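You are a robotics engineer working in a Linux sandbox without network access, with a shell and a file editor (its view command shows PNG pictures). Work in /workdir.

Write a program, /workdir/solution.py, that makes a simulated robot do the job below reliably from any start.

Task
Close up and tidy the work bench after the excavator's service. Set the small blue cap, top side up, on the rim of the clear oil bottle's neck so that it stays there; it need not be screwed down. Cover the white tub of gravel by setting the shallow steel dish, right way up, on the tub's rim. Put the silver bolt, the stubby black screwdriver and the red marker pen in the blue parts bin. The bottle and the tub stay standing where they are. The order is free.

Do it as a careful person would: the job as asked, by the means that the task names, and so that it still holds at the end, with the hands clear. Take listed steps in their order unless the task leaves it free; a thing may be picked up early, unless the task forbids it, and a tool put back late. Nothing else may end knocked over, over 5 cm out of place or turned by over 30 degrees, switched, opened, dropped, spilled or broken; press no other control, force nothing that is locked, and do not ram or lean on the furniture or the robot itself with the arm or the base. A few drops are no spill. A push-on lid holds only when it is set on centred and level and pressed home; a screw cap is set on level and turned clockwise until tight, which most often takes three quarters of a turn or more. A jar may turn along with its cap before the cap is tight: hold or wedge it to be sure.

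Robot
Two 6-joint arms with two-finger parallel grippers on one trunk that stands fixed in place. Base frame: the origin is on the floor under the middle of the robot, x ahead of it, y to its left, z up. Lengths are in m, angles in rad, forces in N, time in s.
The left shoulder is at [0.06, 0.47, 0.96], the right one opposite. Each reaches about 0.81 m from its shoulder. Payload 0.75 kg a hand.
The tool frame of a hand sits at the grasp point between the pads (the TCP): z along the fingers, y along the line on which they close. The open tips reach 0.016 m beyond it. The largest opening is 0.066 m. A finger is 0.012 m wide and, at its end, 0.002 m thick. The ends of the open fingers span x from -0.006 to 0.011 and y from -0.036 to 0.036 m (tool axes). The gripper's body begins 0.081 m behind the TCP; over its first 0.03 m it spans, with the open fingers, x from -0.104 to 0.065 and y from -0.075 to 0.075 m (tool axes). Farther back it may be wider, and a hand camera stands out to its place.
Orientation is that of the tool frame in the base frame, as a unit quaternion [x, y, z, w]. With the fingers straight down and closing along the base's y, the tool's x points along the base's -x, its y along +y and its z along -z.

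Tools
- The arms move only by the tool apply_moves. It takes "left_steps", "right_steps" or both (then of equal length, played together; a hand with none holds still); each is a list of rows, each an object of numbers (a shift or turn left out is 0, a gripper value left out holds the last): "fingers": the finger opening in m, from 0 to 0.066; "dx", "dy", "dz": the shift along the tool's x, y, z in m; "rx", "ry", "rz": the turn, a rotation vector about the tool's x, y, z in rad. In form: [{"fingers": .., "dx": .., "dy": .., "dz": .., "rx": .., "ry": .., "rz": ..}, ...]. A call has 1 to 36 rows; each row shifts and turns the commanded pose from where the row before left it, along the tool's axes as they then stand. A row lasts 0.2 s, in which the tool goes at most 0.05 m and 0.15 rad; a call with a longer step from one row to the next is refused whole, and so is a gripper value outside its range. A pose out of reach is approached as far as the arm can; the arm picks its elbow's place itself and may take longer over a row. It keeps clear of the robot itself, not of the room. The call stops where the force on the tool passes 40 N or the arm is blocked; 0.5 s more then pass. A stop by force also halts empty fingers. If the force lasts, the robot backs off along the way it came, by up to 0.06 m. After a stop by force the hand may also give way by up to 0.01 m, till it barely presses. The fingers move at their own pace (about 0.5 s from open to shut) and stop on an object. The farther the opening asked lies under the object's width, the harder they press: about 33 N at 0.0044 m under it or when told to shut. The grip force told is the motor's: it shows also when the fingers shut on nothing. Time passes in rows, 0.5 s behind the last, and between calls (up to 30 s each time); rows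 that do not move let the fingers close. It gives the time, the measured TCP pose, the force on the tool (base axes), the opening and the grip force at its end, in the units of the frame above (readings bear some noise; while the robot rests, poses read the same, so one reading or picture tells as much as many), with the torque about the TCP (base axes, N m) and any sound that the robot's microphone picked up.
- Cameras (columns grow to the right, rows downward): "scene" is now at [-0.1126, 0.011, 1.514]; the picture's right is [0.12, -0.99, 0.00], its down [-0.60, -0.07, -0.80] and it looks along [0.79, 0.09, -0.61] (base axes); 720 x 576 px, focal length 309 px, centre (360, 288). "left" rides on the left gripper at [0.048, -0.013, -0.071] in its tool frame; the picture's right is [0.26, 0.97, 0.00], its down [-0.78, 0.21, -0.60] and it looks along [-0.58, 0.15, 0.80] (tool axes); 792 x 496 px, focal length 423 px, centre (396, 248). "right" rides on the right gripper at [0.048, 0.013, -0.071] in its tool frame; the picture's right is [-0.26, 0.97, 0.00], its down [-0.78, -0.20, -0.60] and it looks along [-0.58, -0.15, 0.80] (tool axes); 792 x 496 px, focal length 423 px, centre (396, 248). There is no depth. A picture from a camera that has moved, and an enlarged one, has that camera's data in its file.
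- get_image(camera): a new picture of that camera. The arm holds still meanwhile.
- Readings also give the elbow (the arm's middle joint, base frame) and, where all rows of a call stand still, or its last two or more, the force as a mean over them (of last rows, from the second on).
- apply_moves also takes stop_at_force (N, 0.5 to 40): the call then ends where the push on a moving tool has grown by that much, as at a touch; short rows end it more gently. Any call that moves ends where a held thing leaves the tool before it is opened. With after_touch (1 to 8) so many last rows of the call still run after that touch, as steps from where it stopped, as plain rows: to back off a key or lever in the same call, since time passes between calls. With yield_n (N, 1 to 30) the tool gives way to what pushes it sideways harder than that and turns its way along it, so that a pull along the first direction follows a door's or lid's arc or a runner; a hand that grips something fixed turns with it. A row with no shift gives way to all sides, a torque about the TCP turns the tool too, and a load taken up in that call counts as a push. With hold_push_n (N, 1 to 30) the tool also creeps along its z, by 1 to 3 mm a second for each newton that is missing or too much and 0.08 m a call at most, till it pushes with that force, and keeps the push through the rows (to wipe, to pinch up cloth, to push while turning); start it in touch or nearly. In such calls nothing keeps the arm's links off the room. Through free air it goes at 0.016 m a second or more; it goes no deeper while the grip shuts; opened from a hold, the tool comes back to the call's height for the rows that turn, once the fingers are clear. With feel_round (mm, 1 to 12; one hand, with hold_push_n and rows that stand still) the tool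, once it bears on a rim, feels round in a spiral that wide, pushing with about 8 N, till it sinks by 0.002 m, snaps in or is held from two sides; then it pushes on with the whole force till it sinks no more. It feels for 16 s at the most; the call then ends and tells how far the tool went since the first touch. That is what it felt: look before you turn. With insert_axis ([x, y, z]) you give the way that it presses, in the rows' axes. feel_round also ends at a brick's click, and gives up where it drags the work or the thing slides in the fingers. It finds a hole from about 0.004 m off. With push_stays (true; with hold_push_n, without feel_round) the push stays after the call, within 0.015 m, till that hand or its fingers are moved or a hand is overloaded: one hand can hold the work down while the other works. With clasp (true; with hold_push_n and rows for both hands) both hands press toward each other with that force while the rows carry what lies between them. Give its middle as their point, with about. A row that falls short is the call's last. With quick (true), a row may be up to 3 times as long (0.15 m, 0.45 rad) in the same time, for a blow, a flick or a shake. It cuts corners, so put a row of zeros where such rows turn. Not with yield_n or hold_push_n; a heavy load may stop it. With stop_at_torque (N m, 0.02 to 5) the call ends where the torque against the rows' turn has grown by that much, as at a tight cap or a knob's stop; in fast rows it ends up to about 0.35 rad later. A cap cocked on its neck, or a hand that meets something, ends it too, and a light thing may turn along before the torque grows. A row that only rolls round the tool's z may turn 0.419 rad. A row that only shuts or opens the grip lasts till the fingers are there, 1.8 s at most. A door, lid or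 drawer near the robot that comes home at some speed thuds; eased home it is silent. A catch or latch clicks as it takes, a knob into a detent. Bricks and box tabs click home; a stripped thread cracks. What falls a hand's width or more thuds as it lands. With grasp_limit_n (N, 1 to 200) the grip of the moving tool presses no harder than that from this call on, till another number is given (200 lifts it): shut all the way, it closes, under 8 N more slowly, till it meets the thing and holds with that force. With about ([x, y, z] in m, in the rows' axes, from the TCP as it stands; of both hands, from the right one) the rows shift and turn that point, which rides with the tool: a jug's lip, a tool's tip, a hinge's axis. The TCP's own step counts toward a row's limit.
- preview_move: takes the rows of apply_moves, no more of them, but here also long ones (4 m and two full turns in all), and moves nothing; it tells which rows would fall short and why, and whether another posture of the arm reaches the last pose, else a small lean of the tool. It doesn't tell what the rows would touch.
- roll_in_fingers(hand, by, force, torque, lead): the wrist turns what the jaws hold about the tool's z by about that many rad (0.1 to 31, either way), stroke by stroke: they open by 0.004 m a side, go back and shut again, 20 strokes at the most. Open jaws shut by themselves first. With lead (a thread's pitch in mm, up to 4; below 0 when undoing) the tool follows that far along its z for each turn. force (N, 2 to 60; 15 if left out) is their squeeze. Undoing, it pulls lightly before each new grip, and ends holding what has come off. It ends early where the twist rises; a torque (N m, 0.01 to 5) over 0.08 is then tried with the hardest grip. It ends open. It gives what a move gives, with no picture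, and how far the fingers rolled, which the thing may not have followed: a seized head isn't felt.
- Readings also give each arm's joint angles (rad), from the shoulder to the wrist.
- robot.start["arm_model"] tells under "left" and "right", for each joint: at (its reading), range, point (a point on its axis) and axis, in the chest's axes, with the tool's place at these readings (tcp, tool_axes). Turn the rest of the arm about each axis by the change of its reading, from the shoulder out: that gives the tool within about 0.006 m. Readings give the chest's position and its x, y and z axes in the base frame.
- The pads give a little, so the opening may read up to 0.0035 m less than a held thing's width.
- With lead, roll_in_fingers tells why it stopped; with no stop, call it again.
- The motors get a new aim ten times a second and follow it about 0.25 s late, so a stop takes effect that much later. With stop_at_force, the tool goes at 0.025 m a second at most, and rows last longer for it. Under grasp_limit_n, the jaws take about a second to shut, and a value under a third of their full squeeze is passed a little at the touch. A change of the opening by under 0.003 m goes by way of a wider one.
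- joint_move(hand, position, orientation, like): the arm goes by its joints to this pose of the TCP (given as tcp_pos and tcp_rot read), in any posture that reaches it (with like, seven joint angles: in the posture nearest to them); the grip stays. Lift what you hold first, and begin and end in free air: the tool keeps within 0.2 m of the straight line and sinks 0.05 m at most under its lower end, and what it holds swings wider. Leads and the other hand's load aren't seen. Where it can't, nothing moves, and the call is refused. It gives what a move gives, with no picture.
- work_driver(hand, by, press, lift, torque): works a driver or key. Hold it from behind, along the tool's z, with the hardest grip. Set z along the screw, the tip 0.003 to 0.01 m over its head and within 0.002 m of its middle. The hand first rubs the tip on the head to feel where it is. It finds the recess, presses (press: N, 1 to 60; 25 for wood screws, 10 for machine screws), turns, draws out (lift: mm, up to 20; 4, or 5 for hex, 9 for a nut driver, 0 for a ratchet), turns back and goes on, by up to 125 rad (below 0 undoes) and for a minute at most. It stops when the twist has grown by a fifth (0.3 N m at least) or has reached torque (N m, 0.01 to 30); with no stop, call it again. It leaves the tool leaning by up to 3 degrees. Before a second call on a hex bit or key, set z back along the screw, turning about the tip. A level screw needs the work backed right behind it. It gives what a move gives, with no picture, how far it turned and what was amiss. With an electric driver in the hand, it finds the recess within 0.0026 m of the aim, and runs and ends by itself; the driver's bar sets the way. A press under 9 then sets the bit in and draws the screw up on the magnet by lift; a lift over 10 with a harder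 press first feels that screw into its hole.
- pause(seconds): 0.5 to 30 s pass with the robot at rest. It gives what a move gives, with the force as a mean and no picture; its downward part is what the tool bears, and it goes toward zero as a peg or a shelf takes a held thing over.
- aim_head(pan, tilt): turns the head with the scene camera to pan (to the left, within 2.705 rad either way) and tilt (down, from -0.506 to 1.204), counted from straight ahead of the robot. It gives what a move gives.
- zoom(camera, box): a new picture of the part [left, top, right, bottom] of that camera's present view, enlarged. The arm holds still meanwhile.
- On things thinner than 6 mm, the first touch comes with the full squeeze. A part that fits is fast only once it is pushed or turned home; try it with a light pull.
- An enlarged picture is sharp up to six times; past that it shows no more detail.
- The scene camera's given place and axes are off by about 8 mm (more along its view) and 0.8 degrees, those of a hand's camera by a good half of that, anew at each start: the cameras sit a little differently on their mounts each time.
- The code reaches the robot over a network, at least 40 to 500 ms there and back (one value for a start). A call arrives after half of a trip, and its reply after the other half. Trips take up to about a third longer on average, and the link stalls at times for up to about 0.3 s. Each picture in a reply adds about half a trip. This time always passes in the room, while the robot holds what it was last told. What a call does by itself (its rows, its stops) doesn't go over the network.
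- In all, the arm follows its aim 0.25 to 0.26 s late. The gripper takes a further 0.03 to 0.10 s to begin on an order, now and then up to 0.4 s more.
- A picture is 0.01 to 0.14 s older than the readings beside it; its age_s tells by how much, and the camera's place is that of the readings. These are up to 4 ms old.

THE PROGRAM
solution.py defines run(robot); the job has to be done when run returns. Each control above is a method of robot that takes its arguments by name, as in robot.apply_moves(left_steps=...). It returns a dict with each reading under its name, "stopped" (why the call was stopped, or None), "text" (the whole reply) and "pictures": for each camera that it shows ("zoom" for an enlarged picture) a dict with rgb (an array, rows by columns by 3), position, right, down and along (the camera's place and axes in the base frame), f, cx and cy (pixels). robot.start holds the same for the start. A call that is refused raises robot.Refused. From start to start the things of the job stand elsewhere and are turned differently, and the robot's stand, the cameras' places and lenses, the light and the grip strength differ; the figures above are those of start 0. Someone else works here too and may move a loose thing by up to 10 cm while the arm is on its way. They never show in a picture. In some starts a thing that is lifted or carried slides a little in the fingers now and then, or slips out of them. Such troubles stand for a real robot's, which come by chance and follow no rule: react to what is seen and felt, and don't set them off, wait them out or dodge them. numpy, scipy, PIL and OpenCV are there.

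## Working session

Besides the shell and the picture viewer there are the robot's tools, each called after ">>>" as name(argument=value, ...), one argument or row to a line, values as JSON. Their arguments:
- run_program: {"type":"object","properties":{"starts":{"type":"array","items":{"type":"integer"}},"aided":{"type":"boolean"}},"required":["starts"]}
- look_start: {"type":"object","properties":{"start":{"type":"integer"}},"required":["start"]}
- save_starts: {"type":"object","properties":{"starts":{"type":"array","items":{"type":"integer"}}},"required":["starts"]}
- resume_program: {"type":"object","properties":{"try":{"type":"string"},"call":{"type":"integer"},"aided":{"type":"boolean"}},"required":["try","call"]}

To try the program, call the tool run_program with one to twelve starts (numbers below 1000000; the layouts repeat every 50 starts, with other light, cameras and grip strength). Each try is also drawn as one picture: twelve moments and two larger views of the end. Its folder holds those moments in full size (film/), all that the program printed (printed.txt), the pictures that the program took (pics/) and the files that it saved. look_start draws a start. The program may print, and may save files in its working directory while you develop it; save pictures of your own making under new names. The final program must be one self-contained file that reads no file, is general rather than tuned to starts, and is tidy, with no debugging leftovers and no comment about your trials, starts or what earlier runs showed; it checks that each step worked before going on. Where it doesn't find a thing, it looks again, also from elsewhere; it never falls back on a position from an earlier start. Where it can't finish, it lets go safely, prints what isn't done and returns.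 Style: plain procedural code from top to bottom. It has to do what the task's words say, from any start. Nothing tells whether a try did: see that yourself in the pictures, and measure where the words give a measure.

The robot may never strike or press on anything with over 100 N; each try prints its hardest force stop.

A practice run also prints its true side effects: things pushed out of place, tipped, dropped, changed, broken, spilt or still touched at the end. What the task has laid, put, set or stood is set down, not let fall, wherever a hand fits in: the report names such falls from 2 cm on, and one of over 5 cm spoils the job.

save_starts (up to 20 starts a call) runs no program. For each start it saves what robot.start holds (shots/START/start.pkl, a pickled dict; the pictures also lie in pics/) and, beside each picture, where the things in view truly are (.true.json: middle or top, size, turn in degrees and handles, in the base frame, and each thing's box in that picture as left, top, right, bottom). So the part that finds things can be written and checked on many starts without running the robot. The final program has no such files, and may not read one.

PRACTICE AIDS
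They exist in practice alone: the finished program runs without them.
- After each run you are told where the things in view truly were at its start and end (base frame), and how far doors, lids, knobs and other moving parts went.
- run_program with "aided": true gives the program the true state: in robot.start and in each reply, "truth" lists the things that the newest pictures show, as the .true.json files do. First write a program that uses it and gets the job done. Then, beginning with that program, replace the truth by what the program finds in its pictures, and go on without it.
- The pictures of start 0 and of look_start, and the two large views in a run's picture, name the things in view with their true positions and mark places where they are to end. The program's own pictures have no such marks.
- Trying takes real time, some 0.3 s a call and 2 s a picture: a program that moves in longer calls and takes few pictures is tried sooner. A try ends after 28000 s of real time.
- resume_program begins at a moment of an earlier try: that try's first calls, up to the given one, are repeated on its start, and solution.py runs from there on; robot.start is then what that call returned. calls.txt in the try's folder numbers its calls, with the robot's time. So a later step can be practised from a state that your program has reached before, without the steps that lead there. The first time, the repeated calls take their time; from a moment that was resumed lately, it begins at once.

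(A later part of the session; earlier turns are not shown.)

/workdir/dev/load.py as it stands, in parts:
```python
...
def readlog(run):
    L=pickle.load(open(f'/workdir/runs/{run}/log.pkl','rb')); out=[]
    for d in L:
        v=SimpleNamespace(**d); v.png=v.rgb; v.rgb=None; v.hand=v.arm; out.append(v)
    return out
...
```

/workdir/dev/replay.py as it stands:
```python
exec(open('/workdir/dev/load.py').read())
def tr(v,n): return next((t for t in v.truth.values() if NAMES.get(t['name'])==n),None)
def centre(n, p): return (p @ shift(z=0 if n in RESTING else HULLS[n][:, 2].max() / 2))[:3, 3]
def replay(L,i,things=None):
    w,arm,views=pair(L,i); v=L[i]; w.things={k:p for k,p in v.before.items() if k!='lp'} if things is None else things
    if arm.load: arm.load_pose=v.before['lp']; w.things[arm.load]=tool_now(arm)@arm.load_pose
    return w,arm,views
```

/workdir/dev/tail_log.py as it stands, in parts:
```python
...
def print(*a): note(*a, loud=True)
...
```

>>> run_program(
  starts=[88,138,56,73,83,77,61,188],
  aided=true,
)

```text
start 88: the program ran to its end; ended at 1033 s after 458 calls; force stops 21, the hardest at 40 N; side effects: oil bottle/cap was dropped, not set down; picture: runs/030_start88/film.png
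truly, at the start (base frame, m): lid middle [0.59, -0.35, 0.908], turned -90.0 degrees; bottle of hydraulic oil middle [0.676, -0.28, 0.994], turned -9.0 degrees; steel parts dish middle [0.67, 0.11, 0.921], turned -90.0 degrees; tub of model gravel middle [0.497, -0.117, 0.943], turned -102.0 degrees; marker pen middle [0.539, 0.505, 0.909], turned -5.0 degrees; parts bin middle [0.674, 0.333, 0.962], turned 112.0 degrees; stubby screwdriver middle [0.45, 0.284, 0.916], turned -64.0 degrees; bolt middle [0.52, 0.082, 0.909], turned 21.0 degrees
truly, at the end (base frame, m): lid middle [0.822, -0.032, 0.908], turned -4.0 degrees; bottle of hydraulic oil middle [0.674, -0.276, 0.994], turned -18.0 degrees; steel parts dish middle [0.499, -0.118, 0.996], turned -134.0 degrees; tub of model gravel middle [0.497, -0.117, 0.943], turned -102.0 degrees; parts bin middle [0.674, 0.333, 0.962], turned 112.0 degrees
truly, parts that move: kitchen scale tare button slides from 0 (shut) to 2 (open) mm: -0 at the start, -0 to -0 on the way, -0 at the end; left bench drawer slides from 0 (shut) to 340 (open) mm: 0 at the start, 0 to 0 on the way, 0 at the end; right bench drawer slides from 0 (shut) to 340 (open) mm: 0 at the start, 0 to 0 on the way, 0 at the end; charger start key slides from 0 (shut) to 2 (open) mm: -0 at the start, -0 to -0 on the way, -0 at the end; right stick sideways turns from 0 (shut) to 25 (open) degrees: -0 at the start, -0 to -0 on the way, -0 at the end; left stick sideways turns from 0 (shut) to 25 (open) degrees: -0 at the start, -0 to -0 on the way, -0 at the end; oil flow dial turns from -120 (shut) to 120 (open) degrees: 0 at the start, 0 to 0 on the way, 0 at the end; transmitter power switch slides from -12 (shut) to 0 (open) mm: -0 at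 the start, -0 to -0 on the way, -0 at the end
[58 t=136 c=43] Setback: the left arm was stopped: stopped in row 10 (left hand): the held thing left the tool; the commanded pose is now the measured one.
[222 t=503 c=148] Setback: the left arm was stopped: stopped in row 19 (left hand): the force on the tool passed its limit at 40 N (the readings are from after the stop); the commanded pose is now the measured one.
[236 t=532 c=149] Setback: the left arm was stopped: stopped in row 17 (left hand): the force on the tool passed its limit at 40 N (the readings are from after the stop); the commanded pose is now the measured one.
[354 t=762 c=187] Setback: the cap did not stay where it was put.
[403 t=916 c=197] Setback: the cap did not stay where it was put.
[428 t=982 c=204] Setback: the right arm was stopped: stopped in row 25 (right hand): the held thing left the tool; the commanded pose is now the measured one.
[458 t=1031 c=207] Not done: the cap is not on the bottle.
[458 t=1031 c=207] end: real 1929 views 177

start 138: the program ran to its end; ended at 616 s after 285 calls; force stops 19, the hardest at 40 N; side effects: none; picture: runs/030_start138/film.png
truly, at the start (base frame, m): lid middle [0.59, -0.35, 0.908], turned -90.0 degrees; bottle of hydraulic oil middle [0.676, -0.28, 0.994], turned -9.0 degrees; steel parts dish middle [0.67, 0.11, 0.921], turned -90.0 degrees; tub of model gravel middle [0.497, -0.117, 0.943], turned -102.0 degrees; marker pen middle [0.539, 0.505, 0.909], turned -5.0 degrees; parts bin middle [0.674, 0.333, 0.962], turned 112.0 degrees; stubby screwdriver middle [0.45, 0.284, 0.916], turned -64.0 degrees; bolt middle [0.52, 0.082, 0.909], turned 21.0 degrees
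truly, at the end (base frame, m): lid middle [0.676, -0.28, 1.086], turned -129.0 degrees; bottle of hydraulic oil middle [0.676, -0.28, 0.994], turned -9.0 degrees; steel parts dish middle [0.499, -0.117, 0.996], turned -112.0 degrees; tub of model gravel middle [0.497, -0.117, 0.943], turned -102.0 degrees; parts bin middle [0.674, 0.333, 0.962], turned 112.0 degrees; stubby screwdriver middle [0.74, 0.349, 0.92], turned 106.0 degrees
truly, parts that move: kitchen scale tare button slides from 0 (shut) to 2 (open) mm: -0 at the start, -0 to -0 on the way, -0 at the end; left bench drawer slides from 0 (shut) to 340 (open) mm: 0 at the start, 0 to 0 on the way, 0 at the end; right bench drawer slides from 0 (shut) to 340 (open) mm: 0 at the start, 0 to 0 on the way, 0 at the end; charger start key slides from 0 (shut) to 2 (open) mm: -0 at the start, -0 to -0 on the way, -0 at the end; oil flow dial turns from -120 (shut) to 120 (open) degrees: 0 at the start, 0 to 0 on the way, 0 at the end; right stick turns from 0 (shut) to 25 (open) degrees: 0 at the start, 0 to 0 on the way, 0 at the end; right stick sideways turns from 0 (shut) to 25 (open) degrees: -0 at the start, -0 to -0 on the way, -0 at the end; right track lever turns from 0 (shut) to 25 (open) degrees: 0 at the start, 0 to 0 on the way, 0 at the end
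[150 t=360 c=82] Setback: the left arm was stopped: stopped in row 17 (left hand): the force on the tool passed its limit at 40 N (the readings are from after the stop); the commanded pose is now the measured one.
[161 t=386 c=83] Setback: the left arm was stopped: stopped in row 16 (left hand): the force on the tool passed its limit at 40 N (the readings are from after the stop); the commanded pose is now the measured one.
[285 t=612 c=115] end: real 1114 views 115

start 56: the program ran to its end; ended at 558 s after 344 calls; force stops 0; side effects: none; picture: runs/030_start56/film.png
truly, at the start (base frame, m): lid middle [0.49, -0.4, 0.908], turned -90.0 degrees; bottle of hydraulic oil middle [0.44, -0.235, 0.994], turned -74.0 degrees; steel parts dish middle [0.559, 0.066, 0.921], turned -72.0 degrees; tub of model gravel middle [0.49, -0.1, 0.943], turned -90.0 degrees; marker pen middle [0.399, 0.557, 0.909], turned -24.0 degrees; parts bin middle [0.427, 0.358, 0.962], turned -164.0 degrees; stubby screwdriver middle [0.393, 0.015, 0.916], turned 103.0 degrees; bolt middle [0.321, 0.032, 0.909], turned -97.0 degrees
truly, at the end (base frame, m): lid middle [0.44, -0.235, 1.086], turned -30.0 degrees; bottle of hydraulic oil middle [0.44, -0.235, 0.994], turned -74.0 degrees; steel parts dish middle [0.49, -0.101, 0.996], turned -115.0 degrees; tub of model gravel middle [0.49, -0.1, 0.943], turned -90.0 degrees; parts bin middle [0.427, 0.358, 0.962], turned -164.0 degrees; stubby screwdriver middle [0.42, 0.411, 0.913], turned -166.0 degrees; left bench drawer middle [0.468, 0.315, 0.789], slid to 0.0 (shut 0.0, open 0.34)
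truly, parts that move: left bench drawer slides from 0 (shut) to 340 (open) mm: 0 at the start, 0 to 0 on the way, 0 at the end; charger start key slides from 0 (shut) to 2 (open) mm: -0 at the start, -0 to -0 on the way, -0 at the end; kitchen scale tare button slides from 0 (shut) to 2 (open) mm: -0 at the start, -0 to -0 on the way, -0 at the end; right bench drawer slides from 0 (shut) to 340 (open) mm: 0 at the start, 0 to 0 on the way, 0 at the end; oil flow dial turns from -120 (shut) to 120 (open) degrees: 0 at the start, 0 to 0 on the way, 0 at the end; transmitter power switch slides from -12 (shut) to 0 (open) mm: -0 at the start, -0 to -0 on the way, -0 at the end; right stick turns from 0 (shut) to 25 (open) degrees: 0 at the start, 0 to 0 on the way, 0 at the end; right stick sideways turns from 0 (shut) to 25 (open) degrees: -0 at the start, -0 to -0 on the way, -0 at the end
[57 t=110 c=24] Setback: the left arm was stopped: stopped in row 10 (left hand): the held thing left the tool; the commanded pose is now the measured one.
[133 t=227 c=46] Setback: the left arm was stopped: stopped in row 13 (left hand): the held thing left the tool; the commanded pose is now the measured one.
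[209 t=347 c=69] Setback: the left arm was stopped: stopped in row 8 (left hand): the held thing left the tool; the commanded pose is now the measured one.
[344 t=558 c=104] end: real 1041 views 136

start 73: the program ran to its end; ended at 397 s after 212 calls; force stops 0; side effects: none; picture: runs/030_start73/film.png
truly, at the start (base frame, m): lid middle [0.54, -0.35, 0.908], turned -90.0 degrees; bottle of hydraulic oil middle [0.562, -0.236, 0.994], turned 161.0 degrees; steel parts dish middle [0.615, 0.114, 0.921], turned -22.0 degrees; tub of model gravel middle [0.549, -0.078, 0.943], turned 27.0 degrees; marker pen middle [0.499, 0.546, 0.909], turned 173.0 degrees; parts bin middle [0.584, 0.34, 0.962], turned 82.0 degrees; stubby screwdriver middle [0.422, 0.153, 0.916], turned 176.0 degrees; bolt middle [0.4, 0.072, 0.909], turned -79.0 degrees; kitchen scale tare button middle [0.634, 0.505, 0.919], slid to -0.0 (shut 0.0, open 0.002); left bench drawer middle [0.518, 0.365, 0.789], slid to 0.0 (shut 0.0, open 0.34)
truly, at the end (base frame, m): lid middle [0.562, -0.236, 1.086], turned -155.0 degrees; bottle of hydraulic oil middle [0.562, -0.236, 0.994], turned 161.0 degrees; steel parts dish middle [0.553, -0.078, 0.996], turned -77.0 degrees; tub of model gravel middle [0.549, -0.078, 0.943], turned 27.0 degrees; parts bin middle [0.584, 0.34, 0.962], turned 82.0 degrees; stubby screwdriver middle [0.632, 0.338, 0.92], turned -97.0 degrees; left bench drawer middle [0.518, 0.365, 0.789], slid to 0.0 (shut 0.0, open 0.34)
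truly, parts that move: kitchen scale tare button slides from 0 (shut) to 2 (open) mm: -0 at the start, -0 to -0 on the way, -0 at the end; left bench drawer slides from 0 (shut) to 340 (open) mm: 0 at the start, 0 to 0 on the way, 0 at the end; right bench drawer slides from 0 (shut) to 340 (open) mm: 0 at the start, 0 to 0 on the way, 0 at the end; charger start key slides from 0 (shut) to 2 (open) mm: -0 at the start, -0 to -0 on the way, -0 at the end; oil flow dial turns from -120 (shut) to 120 (open) degrees: 0 at the start, 0 to 0 on the way, 0 at the end; right stick turns from 0 (shut) to 25 (open) degrees: 0 at the start, 0 to 0 on the way, 0 at the end; right stick sideways turns from 0 (shut) to 25 (open) degrees: -0 at the start, -0 to -0 on the way, -0 at the end; right track lever turns from 0 (shut) to 25 (open) degrees: 0 at the start, 0 to 0 on the way, 0 at the end
[212 t=397 c=77] end: real 767 views 90

start 83: the program ran to its end; ended at 584 s after 262 calls; force stops 0; side effects: none; picture: runs/030_start83/film.png
truly, at the start (base frame, m): lid middle [0.54, -0.4, 0.908], turned -90.0 degrees; bottle of hydraulic oil middle [0.495, -0.218, 0.994], turned 172.0 degrees; steel parts dish middle [0.62, 0.06, 0.921], turned -90.0 degrees; tub of model gravel middle [0.54, -0.1, 0.943], turned -90.0 degrees; marker pen middle [0.489, 0.442, 0.909], turned -124.0 degrees; parts bin middle [0.624, 0.252, 0.962], turned 91.0 degrees; stubby screwdriver middle [0.482, 0.1, 0.916], turned -112.0 degrees; bolt middle [0.438, -0.067, 0.909], turned -136.0 degrees; kitchen scale tare button middle [0.634, 0.455, 0.919], slid to -0.0 (shut 0.0, open 0.002)
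truly, at the end (base frame, m): lid middle [0.495, -0.218, 1.086], turned -104.0 degrees; bottle of hydraulic oil middle [0.495, -0.218, 0.994], turned 172.0 degrees; steel parts dish middle [0.54, -0.099, 0.996], turned -144.0 degrees; tub of model gravel middle [0.54, -0.1, 0.943], turned -90.0 degrees; parts bin middle [0.624, 0.252, 0.962], turned 91.0 degrees; stubby screwdriver middle [0.66, 0.26, 0.92], turned -95.0 degrees
truly, parts that move: kitchen scale tare button slides from 0 (shut) to 2 (open) mm: -0 at the start, -0 to -0 on the way, -0 at the end; left bench drawer slides from 0 (shut) to 340 (open) mm: 0 at the start, 0 to 0 on the way, 0 at the end; charger start key slides from 0 (shut) to 2 (open) mm: -0 at the start, -0 to -0 on the way, -0 at the end; right bench drawer slides from 0 (shut) to 340 (open) mm: 0 at the start, 0 to 0 on the way, 0 at the end; oil flow dial turns from -120 (shut) to 120 (open) degrees: 0 at the start, 0 to 0 on the way, 0 at the end; right stick sideways turns from 0 (shut) to 25 (open) degrees: -0 at the start, -0 to -0 on the way, -0 at the end; left stick sideways turns from 0 (shut) to 25 (open) degrees: -0 at the start, -0 to -0 on the way, -0 at the end; transmitter power switch slides from -12 (shut) to 0 (open) mm: -0 at the start, -0 to -0 on the way, -0 at the end
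[262 t=581 c=148] end: real 1076 views 112

start 77: the program ran to its end; ended at 405 s after 217 calls; force stops 11, the hardest at 40 N; side effects: none; picture: runs/030_start77/film.png
truly, at the start (base frame, m): lid middle [0.54, -0.4, 0.908], turned -90.0 degrees; bottle of hydraulic oil middle [0.487, -0.28, 0.994], turned -47.0 degrees; steel parts dish middle [0.62, 0.06, 0.921], turned -90.0 degrees; tub of model gravel middle [0.603, -0.145, 0.943], turned -100.0 degrees; marker pen middle [0.513, 0.451, 0.909], turned 171.0 degrees; parts bin middle [0.478, 0.274, 0.962], turned 117.0 degrees; stubby screwdriver middle [0.481, 0.117, 0.916], turned -1.0 degrees; bolt middle [0.465, 0.051, 0.909], turned 111.0 degrees; kitchen scale tare button middle [0.634, 0.455, 0.919], slid to -0.0 (shut 0.0, open 0.002)
truly, at the end (base frame, m): lid middle [0.487, -0.28, 1.086], turned -177.0 degrees; bottle of hydraulic oil middle [0.487, -0.28, 0.994], turned -47.0 degrees; steel parts dish middle [0.603, -0.146, 0.996], turned -141.0 degrees; tub of model gravel middle [0.603, -0.145, 0.943], turned -100.0 degrees; marker pen middle [0.495, 0.284, 0.913], turned 90.0 degrees; parts bin middle [0.478, 0.274, 0.962], turned 116.0 degrees; stubby screwdriver middle [0.438, 0.268, 0.92], turned 107.0 degrees; bolt middle [0.539, 0.276, 0.913], turned 118.0 degrees
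truly, parts that move: kitchen scale tare button slides from 0 (shut) to 2 (open) mm: -0 at the start, -0 to -0 on the way, -0 at the end; left bench drawer slides from 0 (shut) to 340 (open) mm: 0 at the start, 0 to 0 on the way, 0 at the end; charger start key slides from 0 (shut) to 2 (open) mm: -0 at the start, -0 to -0 on the way, -0 at the end; right bench drawer slides from 0 (shut) to 340 (open) mm: 0 at the start, 0 to 0 on the way, 0 at the end; oil flow dial turns from -120 (shut) to 120 (open) degrees: 0 at the start, 0 to 0 on the way, 0 at the end; right stick turns from 0 (shut) to 25 (open) degrees: 0 at the start, 0 to 0 on the way, 0 at the end; right stick sideways turns from 0 (shut) to 25 (open) degrees: -0 at the start, -0 to -0 on the way, -0 at the end; right track lever turns from 0 (shut) to 25 (open) degrees: 0 at the start, 0 to 0 on the way, 0 at the end
[152 t=280 c=64] Setback: the right arm was stopped: stopped in row 5 (right hand): the force on the tool passed its limit at 40 N (the readings are from after the stop); the commanded pose is now the measured one.
[217 t=404 c=79] end: real 791 views 90

start 61: the program ran to its end; ended at 448 s after 254 calls; force stops 1, the hardest at 40 N; side effects: none; picture: runs/030_start61/film.png
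truly, at the start (base frame, m): lid middle [0.54, -0.45, 0.908], turned -90.0 degrees; bottle of hydraulic oil middle [0.451, -0.294, 0.994], turned 51.0 degrees; steel parts dish middle [0.62, 0.01, 0.921], turned -90.0 degrees; tub of model gravel middle [0.598, -0.226, 0.943], turned 165.0 degrees; marker pen middle [0.409, 0.33, 0.909], turned 92.0 degrees; parts bin middle [0.57, 0.219, 0.962], turned -73.0 degrees; stubby screwdriver middle [0.41, 0.06, 0.916], turned -178.0 degrees; bolt middle [0.423, -0.062, 0.909], turned -66.0 degrees; kitchen scale tare button middle [0.634, 0.405, 0.919], slid to -0.0 (shut 0.0, open 0.002)
truly, at the end (base frame, m): lid middle [0.451, -0.294, 1.086], turned -172.0 degrees; bottle of hydraulic oil middle [0.451, -0.294, 0.994], turned 51.0 degrees; steel parts dish middle [0.599, -0.226, 0.996], turned -91.0 degrees; tub of model gravel middle [0.598, -0.226, 0.943], turned 165.0 degrees; marker pen middle [0.562, 0.214, 0.914], turned -89.0 degrees; parts bin middle [0.57, 0.219, 0.962], turned -73.0 degrees; stubby screwdriver middle [0.601, 0.22, 0.92], turned 105.0 degrees
truly, parts that move: kitchen scale tare button slides from 0 (shut) to 2 (open) mm: -0 at the start, -0 to -0 on the way, -0 at the end; left bench drawer slides from 0 (shut) to 340 (open) mm: 0 at the start, 0 to 0 on the way, 0 at the end; charger start key slides from 0 (shut) to 2 (open) mm: -0 at the start, -0 to -0 on the way, -0 at the end; right bench drawer slides from 0 (shut) to 340 (open) mm: 0 at the start, 0 to 0 on the way, 0 at the end; transmitter power switch slides from -12 (shut) to 0 (open) mm: -0 at the start, -0 to -0 on the way, -0 at the end; oil flow dial turns from -120 (shut) to 120 (open) degrees: 0 at the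 start, 0 to 0 on the way, 0 at the end; left stick turns from 0 (shut) to 25 (open) degrees: 0 at the start, 0 to 0 on the way, 0 at the end; left stick sideways turns from 0 (shut) to 25 (open) degrees: -0 at the start, -0 to -0 on the way, -0 at the end
[148 t=282 c=58] Setback: the right arm was stopped: stopped in row 18 (right hand): the held thing left the tool; the commanded pose is now the measured one.
[254 t=447 c=81] end: real 843 views 104

start 188: the program ran to its end; ended at 819 s after 406 calls; force stops 0; side effects: none; picture: runs/030_start188/film.png
truly, at the start (base frame, m): lid middle [0.59, -0.35, 0.908], turned -90.0 degrees; bottle of hydraulic oil middle [0.676, -0.28, 0.994], turned -9.0 degrees; steel parts dish middle [0.67, 0.11, 0.921], turned -90.0 degrees; tub of model gravel middle [0.497, -0.117, 0.943], turned -102.0 degrees; marker pen middle [0.539, 0.505, 0.909], turned -5.0 degrees; parts bin middle [0.674, 0.333, 0.962], turned 112.0 degrees; stubby screwdriver middle [0.45, 0.284, 0.916], turned -64.0 degrees; bolt middle [0.52, 0.082, 0.909], turned 21.0 degrees
truly, at the end (base frame, m): lid middle [0.675, -0.279, 1.086], turned -105.0 degrees; bottle of hydraulic oil middle [0.675, -0.279, 0.994], turned -10.0 degrees; steel parts dish middle [0.498, -0.117, 0.996], turned -117.0 degrees; tub of model gravel middle [0.497, -0.117, 0.943], turned -102.0 degrees; parts bin middle [0.673, 0.335, 0.962], turned 111.0 degrees; stubby screwdriver middle [0.719, 0.36, 0.92], turned 106.0 degrees
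truly, parts that move: kitchen scale tare button slides from 0 (shut) to 2 (open) mm: -0 at the start, -0 to -0 on the way, -0 at the end; left bench drawer slides from 0 (shut) to 340 (open) mm: 0 at the start, 0 to 0 on the way, 0 at the end; right bench drawer slides from 0 (shut) to 340 (open) mm: 0 at the start, 0 to 0 on the way, 0 at the end; charger start key slides from 0 (shut) to 2 (open) mm: -0 at the start, -0 to -0 on the way, -0 at the end; oil flow dial turns from -120 (shut) to 120 (open) degrees: 0 at the start, 0 to 0 on the way, 0 at the end; right stick sideways turns from 0 (shut) to 25 (open) degrees: -0 at the start, -0 to -0 on the way, -0 at the end; left stick sideways turns from 0 (shut) to 25 (open) degrees: -0 at the start, -0 to -0 on the way, -0 at the end; transmitter power switch slides from -12 (shut) to 0 (open) mm: -0 at the start, -0 to -0 on the way, -0 at the end
[172 t=349 c=117] Setback: the dish cannot be set down there with this grip.
[175 t=354 c=119] Setback: the dish cannot be set down there with this grip.
[285 t=508 c=156] Setback: the cap did not stay where it was put.
[330 t=647 c=165] Setback: the cap did not stay where it was put.
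[354 t=713 c=172] Setback: the cap cannot be set down there with this grip.
[406 t=819 c=185] end: real 1640 views 169
```

```bash
cd /workdir/dev; cat > brief.sh <<'EOF'
#!/bin/bash
# brief.sh run from to [width]: notes without the err vectors
sed 's/  */ /g; s/\[ /[/g; s/ \]/]/g; s/ c=[0-9]*//; s/ t=[0-9]*//; s/(the readings.*//; s/the force on the tool passed its limit//; s/; the commanded pose.*//' /workdir/runs/$1/notes.txt | awk -F'[][]' -v a=$2 -v b=$3 '$2+0>=a && $2+0<=b' | cut -c1-${4:-200}
EOF
chmod +x brief.sh; ./brief.sh 030_start88 318 460 215
```

```text
[318] fingers 50.0 -> 50.2
[321] look 129 tcp [583. -360. 1034.] gap 50.2 | cap 0.00/0.0 0.38/1.0 moved 0.0mm 0d err [-4.3 -4.8 0.] z 908 tilt 0 
[322] settle [-1.3 -0.4 0.1]
[324] look 131 tcp [583. -359. 949.] gap 50.2 | cap 0.23/0.8 0.23/0.6 moved 0.0mm 0d err [-4.3 -4.8 0.] z 908 tilt 0 
[324] settle [-1.2 -0.8 0.9]
[327] look 133 tcp [581. -359. 923.] gap 50.2 | cap 0.26/1.0 0.12/0.3 moved 0.0mm 0d err [-4.3 -4.8 0.] z 908 tilt 0 
[328] settle [0.2 0.5 0.1]
[329] fingers 0.0 -> 32.7
[332] look 135 tcp [582. -360. 940.] gap 32.7 | bottle -0.11/0.2 0.33/1.0 moved 0.0mm 0d err [-2.8 -5.7 0.] z 994 tilt 0 | cap 0.26/0.7 0.15/0.4 moved 0.8mm 1d err [-3.2 -4.9 -0.9] z 929 tilt 1 
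[335] look 137 tcp [608. -346. 1132.] gap 32.7 | bottle 0.05/0.1 0.33/1.0 moved 0.0mm 0d err [-2.8 -5.7 0.] z 994 tilt 0 | cap 0.19/0.7 -0.05/0.4 moved 0.0mm 0d err [-3.7 -5.8 -0.6] z 1120 tilt 2 
[336] settle [0.6 0.6 1.5]
[338] look 139 tcp [667. -287. 1118.] gap 32.7 | bottle -0.00/0.4 0.30/1.0 moved 1.8mm 0d err [-4.4 -4.9 0.] z 994 tilt 0 | cap 0.21/0.7 0.08/0.2 moved 0.5mm 0d err [-2.8 -5.3 -0.7] z 1107 tilt 1 
[342] settle [-0.2 -0.3 0.4]
[344] look 141 tcp [665. -288. 1111.] gap 32.7 | bottle 0.09/0.5 0.32/0.9 moved 0.0mm 0d err [-4.4 -4.9 0.] z 994 tilt 0 | cap 0.21/0.7 0.08/0.2 moved 0.0mm 0d err [-2.9 -5.6 -0.1] z 1099 tilt 1 
[349] settle [-3.9 -1. -5.6]
[350] fingers 50.0 -> 49.6
[354] look 143 tcp [647. -303. 1164.] gap 49.6 | cap 0.01/0.2 0.33/1.0 moved 6.2mm 23d err [-4.7 -4.9 1.4] z 1090 tilt 25 
[354] Setback: the cap did not stay where it was put.
[355] fingers 50.0 -> 49.6
[355] PLAN cap right bottle g0 cost 0.60 worst 0.59 lean 68.00
[356] fingers 50.0 -> 49.6
[359] settle [1.7 -0. -1.7]
[361] look 145 tcp [652. -290. 1125.] gap 49.6 | cap 0.34/1.0 0.13/0.2 moved 2.5mm 11d err [-3.4 -5.9 0.7] z 1090 tilt 25 
[362] settle [3.3 -1.3 -0.3]
[364] look 147 tcp [652. -288. 1122.] gap 49.6 | cap 0.17/1.0 0.07/0.2 moved 0.0mm 0d err [-3.4 -5.9 0.7] z 1090 tilt 25 
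[365] settle [-1.4 0.1 -0.]
[368] look 149 tcp [658. -296. 1094.] gap 49.6 | cap 0.24/1.0 0.17/0.5 moved 1.1mm 7d err [-2.6 -5.5 0.] z 1090 tilt 25 
[372] settle [0. -0.1 0.1]
[373] fingers 0.0 -> 32.6
[376] look 151 tcp [660. -295. 1119.] gap 32.6 | bottle 0.21/0.6 0.37/0.9 moved 1.0mm 0d err [-4. -5.9 0.] z 994 tilt 0 | cap 0.19/0.7 -0.00/0.3 moved 1.2mm 0d err [-5.3 -4.9 -0.6] z 1116 tilt 24 
[382] settle [0.1 -0.1 -0.]
[384] look 153 tcp [662. -286. 1115.] gap 32.6 | bottle 0.20/0.6 0.35/0.9 moved 0.5mm 0d err [-3.6 -5.6 0.] z 994 tilt 0 | cap 0.08/0.7 0.00/0.0 moved 0.5mm 1d err [-4.3 -4.8 0.3] z 1107 tilt 2 
[386] settle [-0.7 -0.6 0.2]
[388] look 155 tcp [662. -285. 1106.] gap 32.6 | bottle 0.16/0.6 0.31/0.8 moved 0.3mm 0d err [-3.5 -5.2 0.] z 994 tilt 0 | cap 0.19/0.8 -0.00/0.1 moved 6.7mm 11d err [-0.4 -3.9 -5.4] z 1099 tilt 1 
[398] settle [0.8 -0.9 -1.]
[399] fingers 50.0 -> 50.7
[403] look 157 tcp [637. -307. 1158.] gap 50.7 | cap 0.03/1.0 -0.19/1.0 moved 2.5mm 20d err [-4.1 -2. -5.8] z 1089 tilt 44 | ALSO bottle 5mm err [-3.3 -5.5 0.] z 994 tilt 0 
[403] Setback: the cap did not stay where it was put.
[404] fingers 50.0 -> 50.7
[404] PLAN cap right bottle g0 cost 0.57 worst 0.56 lean 67.00
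[405] fingers 50.0 -> 50.7
[406] settle [2.1 -0.9 -1.9]
[408] look 159 tcp [663. -299. 1118.] gap 50.7 | cap 0.33/1.0 0.00/0.3 moved 10.9mm 16d err [-6.1 -7.1 3.4] z 1089 tilt 44 
[409] settle [0.5 -0.6 -0.3]
[411] look 161 tcp [667. -309. 1121.] gap 50.7 | cap 0.22/1.0 -0.34/0.9 moved 2.2mm 8d err [-5.1 -9.3 2.9] z 1089 tilt 44 
[412] settle [1.1 0.9 0.3]
[414] look 163 tcp [670. -311. 1119.] gap 50.7 | cap 0.13/1.0 -0.42/1.0 moved 1.0mm 0d err [-5.4 -10. 2.3] z 1089 tilt 44 
[414] settle [1.7 0.5 1.2]
[417] look 165 tcp [662. -307. 1093.] gap 50.7 | cap 0.11/1.0 -0.18/0.5 moved 1.4mm 0d err [-6.5 -10.5 1.5] z 1089 tilt 44 
[420] settle [-1. -1.2 0.3]
[421] fingers 0.0 -> 33.1
[424] look 167 tcp [659. -304. 1119.] gap 32.9 | bottle 0.10/0.5 0.36/1.0 moved 0.0mm 0d err [-4.3 -5.5 0.] z 994 tilt 0 | cap 0.20/0.8 -0.32/0.6 moved 5.6mm 10d err [-5.4 -7.9 -0.2] z 1119 tilt 44 
[428] TEXT stopped in row 25 (right hand): the held thing left the tool
[428] Setback: the right arm was stopped: stopped in row 25 (right hand): the held thing left the tool
[429] fingers 50.0 -> 49.8
[430] fingers 66.0 -> 65.9
[432] fingers 66.0 -> 65.6
[458] search cap 1.17/4.9 err [-1.7 -5.6 0.] z 908 tilt 0
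[458] stock set() {'marker': True, 'screwdriver': True, 'bolt': True, 'dish': True, 'cap': False}
[458] PLAN cap NONE []
[458] PLAN cap NONE []
[458] Not done: the cap is not on the bottle.
[458] end: real 1929 views 177
```

```bash
cd /workdir/dev; ./brief.sh 030_start138 92 185 80 | grep -v settle; echo; ./brief.sh 030_start77 130 175 80| grep -v settle
```

```text
[94] look 39 tcp [739. 310. 942.] gap 33.5 | bin -0.01/0.0 0.17/0.6 moved 0.0mm 
[97] fingers 45.0 -> 45.6
[101] look 41 tcp [714. 296. 996.] gap 45.6 | screwdriver -0.02/0.1 0.05/0.1 mov
[101] PLAN bolt left bin g1 cost 4.67 worst 0.92 lean 29.00
[102] fingers 26.0 -> 26.3
[105] look 43 tcp [481. 63. 1035.] gap 26.3 | bolt 0.03/0.1 0.14/0.5 moved 1.2mm
[108] look 45 tcp [485. 64. 944.] gap 26.3 | bolt 0.25/0.9 -0.03/0.1 moved 0.8mm
[111] look 47 tcp [486. 64. 923.] gap 26.3 | bolt 0.20/0.8 -0.02/0.1 moved 0.0mm
[114] fingers 0.0 -> 18.0
[117] look 49 tcp [485. 65. 935.] gap 18.0 | bin 0.00/0.0 0.24/0.8 moved 1.2mm 0
[120] look 51 tcp [627. 283. 1077.] gap 18.0 | bin 0.03/0.0 0.28/0.8 moved 0.0mm
[123] look 53 tcp [617. 269. 955.] gap 18.0 | bin 0.00/0.0 0.13/0.5 moved 0.0mm 
[125] fingers 26.0 -> 25.9
[129] look 55 tcp [617. 293. 1003.] gap 25.9 | bolt 0.17/0.7 0.00/0.0 moved 17.1
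[129] PLAN dish left tub g0 cost 2.90 worst 1.02 lean 47.00
[130] fingers 26.0 -> 25.9
[134] look 57 tcp [592. 71. 1046.] gap 25.9 | dish 0.18/0.4 0.10/0.7 moved 0.8mm
[137] look 59 tcp [593. 69. 961.] gap 25.9 | dish 0.10/0.4 0.02/0.3 moved 0.0mm 
[140] look 61 tcp [601. 73. 938.] gap 25.9 | dish 0.06/0.3 0.01/0.3 moved 0.0mm 
[143] fingers 0.0 -> 3.2
[146] look 63 tcp [602. 72. 943.] gap 3.2 | tub 0.00/0.0 0.43/1.0 moved 0.0mm 0d
[149] look 65 tcp [481. -52. 1047.] gap 3.2 | tub 0.02/0.2 0.44/1.0 moved 0.5mm 
[150] TEXT stopped in row 17 (left hand):  at 40 N 
[150] Setback: the left arm was stopped: stopped in row 17 (left hand):  at 40 N
[151] TEXT stopped in row 5 (left hand):  at 40 N 
[152] TEXT stopped in row 5 (left hand):  at 40 N 
[153] TEXT stopped in row 5 (left hand):  at 40 N 
[154] TEXT stopped in row 7 (left hand):  at 40 N 
[155] TEXT stopped in row 7 (left hand):  at 40 N 
[156] TEXT stopped in row 6 (left hand):  at 40 N 
[157] TEXT stopped in row 7 (left hand):  at 40 N 
[160] look 67 tcp [415. -101. 1046.] gap 3.2 | tub 0.00/0.0 0.17/0.5 moved 0.9mm
[161] TEXT stopped in row 16 (left hand):  at 40 N 
[161] Setback: the left arm was stopped: stopped in row 16 (left hand):  at 40 N
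[162] TEXT stopped in row 5 (left hand):  at 40 N 
[163] TEXT stopped in row 5 (left hand):  at 40 N 
[164] TEXT stopped in row 6 (left hand):  at 40 N 
[165] TEXT stopped in row 6 (left hand):  at 40 N 
[166] TEXT stopped in row 6 (left hand):  at 40 N 
[167] TEXT stopped in row 5 (left hand):  at 40 N 
[170] look 69 tcp [420. -100. 1051.] gap 3.2 | dish 0.01/0.2 0.08/0.5 moved 0.0m
[173] look 71 tcp [497. 73. 1026.] gap 3.2 | dish 0.03/0.2 0.24/0.6 moved 2.1mm 
[177] look 73 tcp [496. 72. 949.] gap 3.2 | dish 0.05/0.2 0.23/0.6 moved 0.2mm 0
[179] fingers 26.0 -> 26.1
[183] look 75 tcp [485. 72. 988.] gap 26.1 | dish 0.08/0.5 0.24/0.6 moved 0.9mm 
[183] PLAN dish right tub g0 cost 1.66 worst 0.92 lean 40.00
[185] fingers 26.0 -> 25.8

[130] look 57 tcp [519. 34. 1025.] gap 26.0 | dish 0.19/0.6 0.25/0.6 moved 0.0mm
[134] look 59 tcp [537. 67. 959.] gap 26.0 | dish 0.11/0.4 0.06/0.3 moved 0.0mm 
[137] look 61 tcp [546. 64. 934.] gap 26.0 | dish 0.07/0.3 0.07/0.4 moved 0.0mm 
[138] fingers 0.0 -> 4.6
[141] look 63 tcp [546. 63. 951.] gap 4.6 | tub 0.00/0.0 0.18/0.3 moved 0.0mm 0d
[142] TEXT stopped in row 5 (right hand):  at 40 N 
[143] TEXT stopped in row 4 (right hand):  at 40 N 
[144] TEXT stopped in row 5 (right hand):  at 40 N 
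[145] TEXT stopped in row 4 (right hand):  at 40 N 
[146] TEXT stopped in row 5 (right hand):  at 40 N 
[147] TEXT stopped in row 5 (right hand):  at 40 N 
[148] TEXT stopped in row 5 (right hand):  at 40 N 
[149] TEXT stopped in row 5 (right hand):  at 40 N 
[150] TEXT stopped in row 4 (right hand):  at 40 N 
[151] TEXT stopped in row 5 (right hand):  at 40 N 
[152] TEXT stopped in row 5 (right hand):  at 40 N 
[152] Setback: the right arm was stopped: stopped in row 5 (right hand):  at 40 
[155] look 65 tcp [526. 43. 946.] gap 4.6 | tub 0.00/0.0 0.17/0.3 moved 0.0mm 0d
[160] look 67 tcp [556. -88. 1120.] gap 4.4 | tub 0.00/0.0 0.15/0.7 moved 1.6mm 
[163] look 69 tcp [558. -91. 1029.] gap 4.4 | tub 0.00/0.0 0.13/0.2 moved 0.0mm 
[165] fingers 26.0 -> 26.2
[169] look 71 tcp [548. -88. 1071.] gap 26.2 | dish 0.21/0.6 0.04/0.1 moved 1.0m
[169] PLAN cap right bottle g0 cost 0.02 worst 0.14 lean 14.00
[170] fingers 50.0 -> 50.2
[175] look 73 tcp [539. -408. 1035.] gap 50.2 | cap 0.34/1.0 0.38/1.0 moved 0.0m
```

```bash
cd /workdir/dev; ./brief.sh 030_start188 270 406 200 | grep -v fingers | sed 's/bottle [-0-9./ ]*moved/bottle/' | cut -c1-175; cat > /tmp/mk.py <<'EOF'
exec(open('/workdir/dev/replay.py').read())
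run,i=sys.argv[1],int(sys.argv[2])
L=readlog(run); v=L[i]; print(v.n,v.hand,v.tag, v.arms[v.hand]['joints'], v.arms[v.hand]['error'])
pickle.dump(dict(arms=v.arms,things=v.things,hand=v.hand),open('/workdir/dev/probe_state.pkl','wb'))
EOF
python /tmp/mk.py 030_start88 141
```

```text
[271] look 125 tcp [665. -293. 1119.] gap 32.4 | bottle 1.1mm 0d err [-5.3 -8.1 0.] z 994 tilt 0 | cap 0.22/0.7 0.04/0.2 moved 0.0mm 0d err [-4.3 -7.4 -0.1] z 1107 tilt 1 
[274] settle [-0.5 0.1 -0.9]
[276] look 127 tcp [661. -291. 1113.] gap 32.4 | bottle 0.0mm 0d err [-5.3 -8.1 0.] z 994 tilt 0 | cap 0.21/0.7 -0.01/0.2 moved 0.0mm 0d err [-3.5 -7.2 -0.9] z 1102 tilt 1 
[280] settle [0.6 -0.4 -0.4]
[285] look 129 tcp [646. -308. 1161.] gap 49.4 | cap 0.01/0.3 0.34/1.0 moved 4.8mm 21d err [-6.6 -7.8 1.1] z 1089 tilt 22 
[285] Setback: the cap did not stay where it was put.
[286] PLAN cap right bottle g0 cost 0.60 worst 0.59 lean 70.00
[291] settle [-1.6 1. 0.4]
[293] look 131 tcp [658. -299. 1120.] gap 49.4 | cap 0.31/1.0 0.05/0.5 moved 2.4mm 5d err [-4.7 -9. -0.2] z 1089 tilt 22 
[295] settle [-0.4 -0.8 -0.2]
[298] look 133 tcp [661. -300. 1095.] gap 49.4 | cap 0.21/1.0 0.09/0.4 moved 1.4mm 4d err [-3.9 -8.4 -0.7] z 1089 tilt 22 
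[301] settle [-0.4 -0.3 -0.3]
[305] look 135 tcp [662. -300. 1119.] gap 32.5 | bottle 0.4mm 0d err [-5. -8.4 0.] z 994 tilt 0 | cap 0.23/0.7 0.09/0.4 moved 2.0mm 1d err [-4.2 -9.2 -1.6] z 1117 tilt 23 
[311] settle [-1.4 -2.6 0.6]
[313] look 137 tcp [660. -287. 1115.] gap 32.5 | bottle 0.4mm 0d err [-4.8 -8. 0.] z 994 tilt 0 | cap 0.20/0.7 0.00/0.0 moved 0.3mm 2d err [-4.6 -7.5 -1.6] z 1108 tilt 2 
[315] settle [-0.2 0.6 0.2]
[317] look 139 tcp [661. -290. 1107.] gap 32.5 | bottle 0.0mm 0d err [-4.8 -8. 0.] z 994 tilt 0 | cap 0.24/0.8 0.02/0.0 moved 7.6mm 12d err [-0.8 -6.4 -6.6] z 1100 tilt 0 
[325] settle [0.4 0.5 0.1]
[330] look 141 tcp [638. -312. 1160.] gap 50.2 | cap 0.37/1.0 -0.13/1.0 moved 8.5mm 21d err [-5.7 -9.7 1.4] z 1090 tilt 41 
[330] Setback: the cap did not stay where it was put.
[331] PLAN cap right bottle g0 cost 0.58 worst 0.57 lean 69.00
[333] settle [3. -0.9 -1.6]
[335] look 143 tcp [654. -303. 1127.] gap 50.2 | cap 0.38/1.0 0.11/0.7 moved 2.6mm 14d err [-5.3 -9.4 -0.9] z 1090 tilt 41 
[336] settle [0.9 0.8 -0.8]
[338] look 145 tcp [658. -306. 1119.] gap 50.2 | cap 0.37/1.0 0.02/0.6 moved 0.6mm 0d err [-5.8 -9.7 -1.2] z 1090 tilt 41 
[338] settle [1.2 0.7 -0.3]
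[341] look 147 tcp [656. -306. 1093.] gap 50.2 | cap 0.22/1.0 0.01/0.4 moved 0.0mm 0d err [-5.8 -9.7 -1.2] z 1090 tilt 41 
[342] settle [-0.4 0. -0.5]
[346] look 149 tcp [657. -305. 1109.] gap 32.7 | bottle 0.5mm 0d err [-4.7 -8.3 0.] z 994 tilt 0 | cap 0.10/0.7 0.08/0.5 moved 1.2mm 2d err [-4.7 -8.9 -0.5] z 1110 tilt 41 
[352] settle [1.7 0.2 -1.6]
[354] look 151 tcp [658. -288. 1118.] gap 32.2 | bottle 0.4mm 0d err [-4.3 -8. 0.] z 994 tilt 0 | cap 0.05/0.8 0.05/0.2 moved 6.2mm 9d err [-3.5 -6.7 0.9] z 1104 tilt 2 
[354] Setback: the cap cannot be set down there with this grip.
[357] look 153 tcp [643. -295. 1144.] gap 32.2 | bottle 0.5mm 0d err [-4.8 -7.9 0.] z 994 tilt 0 | cap 0.22/0.7 0.01/0.1 moved 3.4mm 2d err [-6.6 -8. 1.] z 1131 tilt 9 
[362] settle [-1.2 0. -1.5]
[364] look 155 tcp [660. -291. 1123.] gap 32.7 | bottle 0.0mm 0d err [-4.8 -7.9 0.] z 994 tilt 0 | cap 0.24/0.8 -0.01/0.3 moved 2.1mm 1d err [-5.7 -8.6 1.4] z 1106 tilt 13 
[367] settle [0.6 -0.4 -1.3]
[369] look 157 tcp [663. -289. 1116.] gap 32.7 | bottle 0.0mm 0d err [-4.8 -7.9 0.] z 994 tilt 0 | cap 0.24/0.8 -0.00/0.3 moved 0.0mm 0d err [-5.1 -8.7 1.3] z 1099 tilt 12 
[372] settle [-2.9 0.5 3.3]
[377] look 159 tcp [633. -307. 1192.] gap 50.7 | cap 0.21/1.0 0.28/1.0 moved 0.9mm 1d err [-4.9 -8.3 0.8] z 1086 tilt 0 
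[406] search screwdriver -0.14/1.4 err [1.6 -7.9 -2.] z 920 tilt 0
[406] stock set() {'marker': True, 'screwdriver': True, 'bolt': True, 'dish': True, 'cap': True}
[406] end: real 1640 views 169
343 right bottle [0.287 0.776 0.519 0.032 1.1   0.045] [ 0.008  0.003 -0.013 -0.041  0.023 -0.032 -0.004 -0.002 -0.003 -0.003  0.004  0.003  0.     0.004  0.003]
```

```bash
cd /workdir/dev; cat tail_capx.py; cat capstat.py; cat ov.py; ls ../runs | grep -E "^02[0-4]" | tr '\n' ' '
```

```text
# ======== development tail: logging only
import pickle, time
np.set_printoptions(precision=1, suppress=True, linewidth=200)
LOG = []; TRUTH = {}; FRESH = []; CLOCK = [0.0]; NOTES = open('notes.txt', 'w'); COUNT = [0]; T0 = [0]
def note(*a, loud=False):
    s = f'[{COUNT[0]} t={CLOCK[0]:.0f} c={time.process_time() - T0[0]:.0f}] ' + ' '.join(f'{x:.2f}' if isinstance(x, float) else str(x) for x in a)
    NOTES.write(s + '\n'); NOTES.flush()
    if loud: _print(s, flush=True)
_print = print
def print(*a): note(*a, loud=True)
class Spy:
    def __init__(s, r): s.r = r; s.start = r.start; s.Refused = r.Refused; s.take(r.start)
    def take(s, rep):
        if rep.get('pictures'):
            FRESH[:] = rep.get('truth', [])
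            for t in FRESH: TRUTH[t['name']] = t
        CLOCK[0] = rep.get('time', CLOCK[0])
    def __getattr__(s, k):
        def f(**kw):
            rep = getattr(s.r, k)(**kw); s.take(rep); COUNT[0] += 1
            t = rep.get('text', '')
            if 'sound' in t or 'heard' in t or rep.get('stopped'): note('   TEXT', rep.get('stopped'), [l[:120] for l in t.split('\n') if 'sound' in l or 'heard' in l])
            return rep
        return f
PENDING = []
def keep(world, tag):
    for view, truth, fresh, n in PENDING:
        d = dict(vars(view)); d['rgb'] = cv2.imencode('.png', view.rgb, [cv2.IMWRITE_PNG_COMPRESSION, 1])[1]
        d['arm'] = view.arm and view.arm.hand
        d.update(scene_given=world.scene_given, scene_error=world.scene_error, tag=tag, n=n, truth=truth, fresh=fresh, things=dict(world.things), before=dict(BEFORE), lost=set(world.lost), scene_bench=getattr(world, 'bench', None),
                 arms={h: dict(joints=view.postures[h][0], gap=view.postures[h][1], load=a.load, load_pose=a.load_pose, error=a.error, mount=a.mount, bench=a.bench) for h, a in world.arms.items()})
        LOG.append(d)
    PENDING.clear()
BEFORE = {}
def wrap(name, after=None, before=None):
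    f = globals()[name]
    def g(*a, **k):
        if before: before(*a, **k)
        r = None
        try:
            r = f(*a, **k); return r
        finally:
            if after: after(r, *a, **k)
    globals()[name] = g
def pend(v, *a):
    if v is not None: PENDING.append((v, dict(TRUTH), [t['name'] for t in FRESH], COUNT[0]))
for _n in ('hand_view', 'scene_close_up', 'bench_view'): wrap(_n, pend)
def tr(n):
    return next((t for t in TRUTH.values() if NAMES.get(t['name']) == n), None)
def centre(n, p): return (p @ shift(z=0 if n in RESTING else HULLS[n][:, 2].max() / 2))[:3, 3]
def err(w, n):
    t = tr(n)
    return '' if t is None else f"err {(centre(n, w.things[n]) - t['centre']) * 1000} z {t['centre'][2] * 1000:.0f} tilt {t['tilt']}"
def after_look(r, w, arm, name):
    views = [p[0] for p in PENDING]; keep(w, name)
    s = ''
    for n in dict.fromkeys([name] + [arm.load] * bool(arm.load)):
        R = [merit(w, n, [v], w.things[n]) for v in views]
        st = step_between(BEFORE[n], w.things[n]) if n != arm.load else step_between(BEFORE['lp'], arm.load_pose)
        s += f' | {n} ' + ' '.join('%.2f/%.1f' % x for x in R) + f' moved {length(st[:3]) * 1000:.1f}mm {np.degrees(length(st[3:])):.0f}d ' + err(w, n)
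    for n in w.things:
        if n not in (name, arm.load) and n in BEFORE and apart(BEFORE[n], w.things[n]) > 0.004: s += f' | ALSO {n} {length((BEFORE[n] - w.things[n])[:3, 3]) * 1000:.0f}mm ' + err(w, n)
    note('  look', len(LOG) - 2, 'tcp', (tool_now(arm)[:3, 3] * 1000).round(), 'gap %.1f' % (arm.gap * 1000), s, w.lost or '')
def before_look(w, arm, name): BEFORE.clear(); BEFORE.update(w.things, lp=arm.load_pose)
wrap('look', after_look, before_look)
wrap('survey', lambda r, w: keep(w, 'survey'))
wrap('take_stock', lambda r, w: (keep(w, 'stock'), note('stock', w.lost, {n: bool(is_done(w, n)) for n in GOALS})))
wrap('search', lambda r, w, n, views, *a: note(' search', n, n in w.lost and 'LOST' or '%.2f/%.1f ' % merit(w, n, views, w.things[n]) + err(w, n)))
wrap('plan_move', lambda p, w, n, lim: note('PLAN', n, *((p.arm.hand, p.site, 'g%d' % [g is p.grip for g in GRIPS[n]].index(True), 'cost', float(p.cost), 'worst', float(p.worst), 'lean', np.degrees(np.arccos(-(w.things[n] @ p.tool)[2, 2])).round()) if p else ('NONE', [(round(q.cost, 1), round(q.worst, 2), int(q.terms.argmax())) for q in w.tried]))))
wrap('settle', lambda r, w, arm, tool, *a: note('    settle', step_between(tool, tool_now(arm))[:3] * 1000))
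wrap('set_fingers', lambda r, w, arm, gap: note('    fingers', '%.1f -> %.1f' % (gap * 1000, arm.gap * 1000)))
_run = run
def run(robot):
    T0[0] = time.process_time(); t1 = time.time()
    try:
        _run(Spy(robot))
    finally:
        pickle.dump(LOG, open('log.pkl', 'wb')); print('end: real', round(time.time() - t1), 'views', len(LOG))
def next_plan(world, tries):
    if tries['cap'] < 6 and 'cap' not in world.lost:
        tries['cap'] += 1
        return plan_move(world, 'cap', 1.3)
wrap('move_straight', lambda r, w, arm, tool, speed=0: speed == 0.015 and note('    push', step_between(tool, tool_now(arm))[:3] * 1000))
exec(open('/workdir/dev/replay.py').read())
import os,re
np.set_printoptions(precision=1,floatmode='fixed',sign=' ')
for run in [os.path.basename(p) for pat in sys.argv[1:] for p in sorted(glob.glob('/workdir/runs/'+pat))]:
    L=readlog(run); N=open(f'/workdir/runs/{run}/notes.txt').read().split('\n'); print(run)
    for k,l in enumerate(N):
        if 'fingers 50.0' in l and ('settle' in N[k-1] or 'push' in N[k-1]):
            j=k-1
            while 'look' not in N[j]: j-=1
            if 'bottle' not in N[j]: continue
            i=int(re.search(r'look (\d+)',N[j])[1]); v=L[i]; a=SimpleNamespace(hand=v.hand,**v.arms[v.hand]); T=tool_now(a)[:3,:3]
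            e=(centre('cap',v.things['cap'])-tr(v,'cap')['centre'])-(centre('bottle',v.things['bottle'])-tr(v,'bottle')['centre'])
            S=[T@np.array(re.search(r'\[([^\]]*)\]$',x)[1].split(),float) for x in N[j+1:k]]
            n=L[i+2]; off=np.subtract(tr(n,'cap')['centre'],tr(n,'bottle')['centre'])*1000
            true=-e*1000+sum(S[-2:] if 'push' in N[k-1] else S[-1:])
            print(f' {i:3d} est err',e*1000,'res',*S,'=> off %.1f'%length(true[:2]),true[:2],'tilt',tr(v,'cap')['tilt'],'yaw',(tr(v,'cap')['yaw']-tr(v,'bottle')['yaw'])%360,'lean %.0f'%np.degrees(np.arccos(-T[2,2])),'y',T[:2,1],'->',tr(n,'cap')['tilt'],off[:2] if tr(n,'cap')['tilt']>2 else '')
exec(open('/workdir/dev/replay.py').read())
# usage: ov.py run name i1,i2,...  -> overlays of belief in scene & hand views
L=readlog(sys.argv[1]); name=sys.argv[2]; ims=[]; lab=[]
size=int(sys.argv[4]) if len(sys.argv)>4 else 300
for i in eval(sys.argv[3]):
    w,arm,views=pair(L,i)
    for v in views:
        o=overlay(w,v,name,w.things[name],size=size,margin=0.02)
        ims.append(np.zeros((size,size,3),'u1') if o is None else o[0]); lab.append(f'{i} '+('' if o is None else '%.2f %.2f %.2f'%o[1:]))
sheet(ims,cols=min(len(ims),int(1900/size)//2*2),w=size,labels=lab)
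020_start9 021_start9 022_start19 022_start9 023_start9 024_start19 024_start30 024_start4 024_start9 
```

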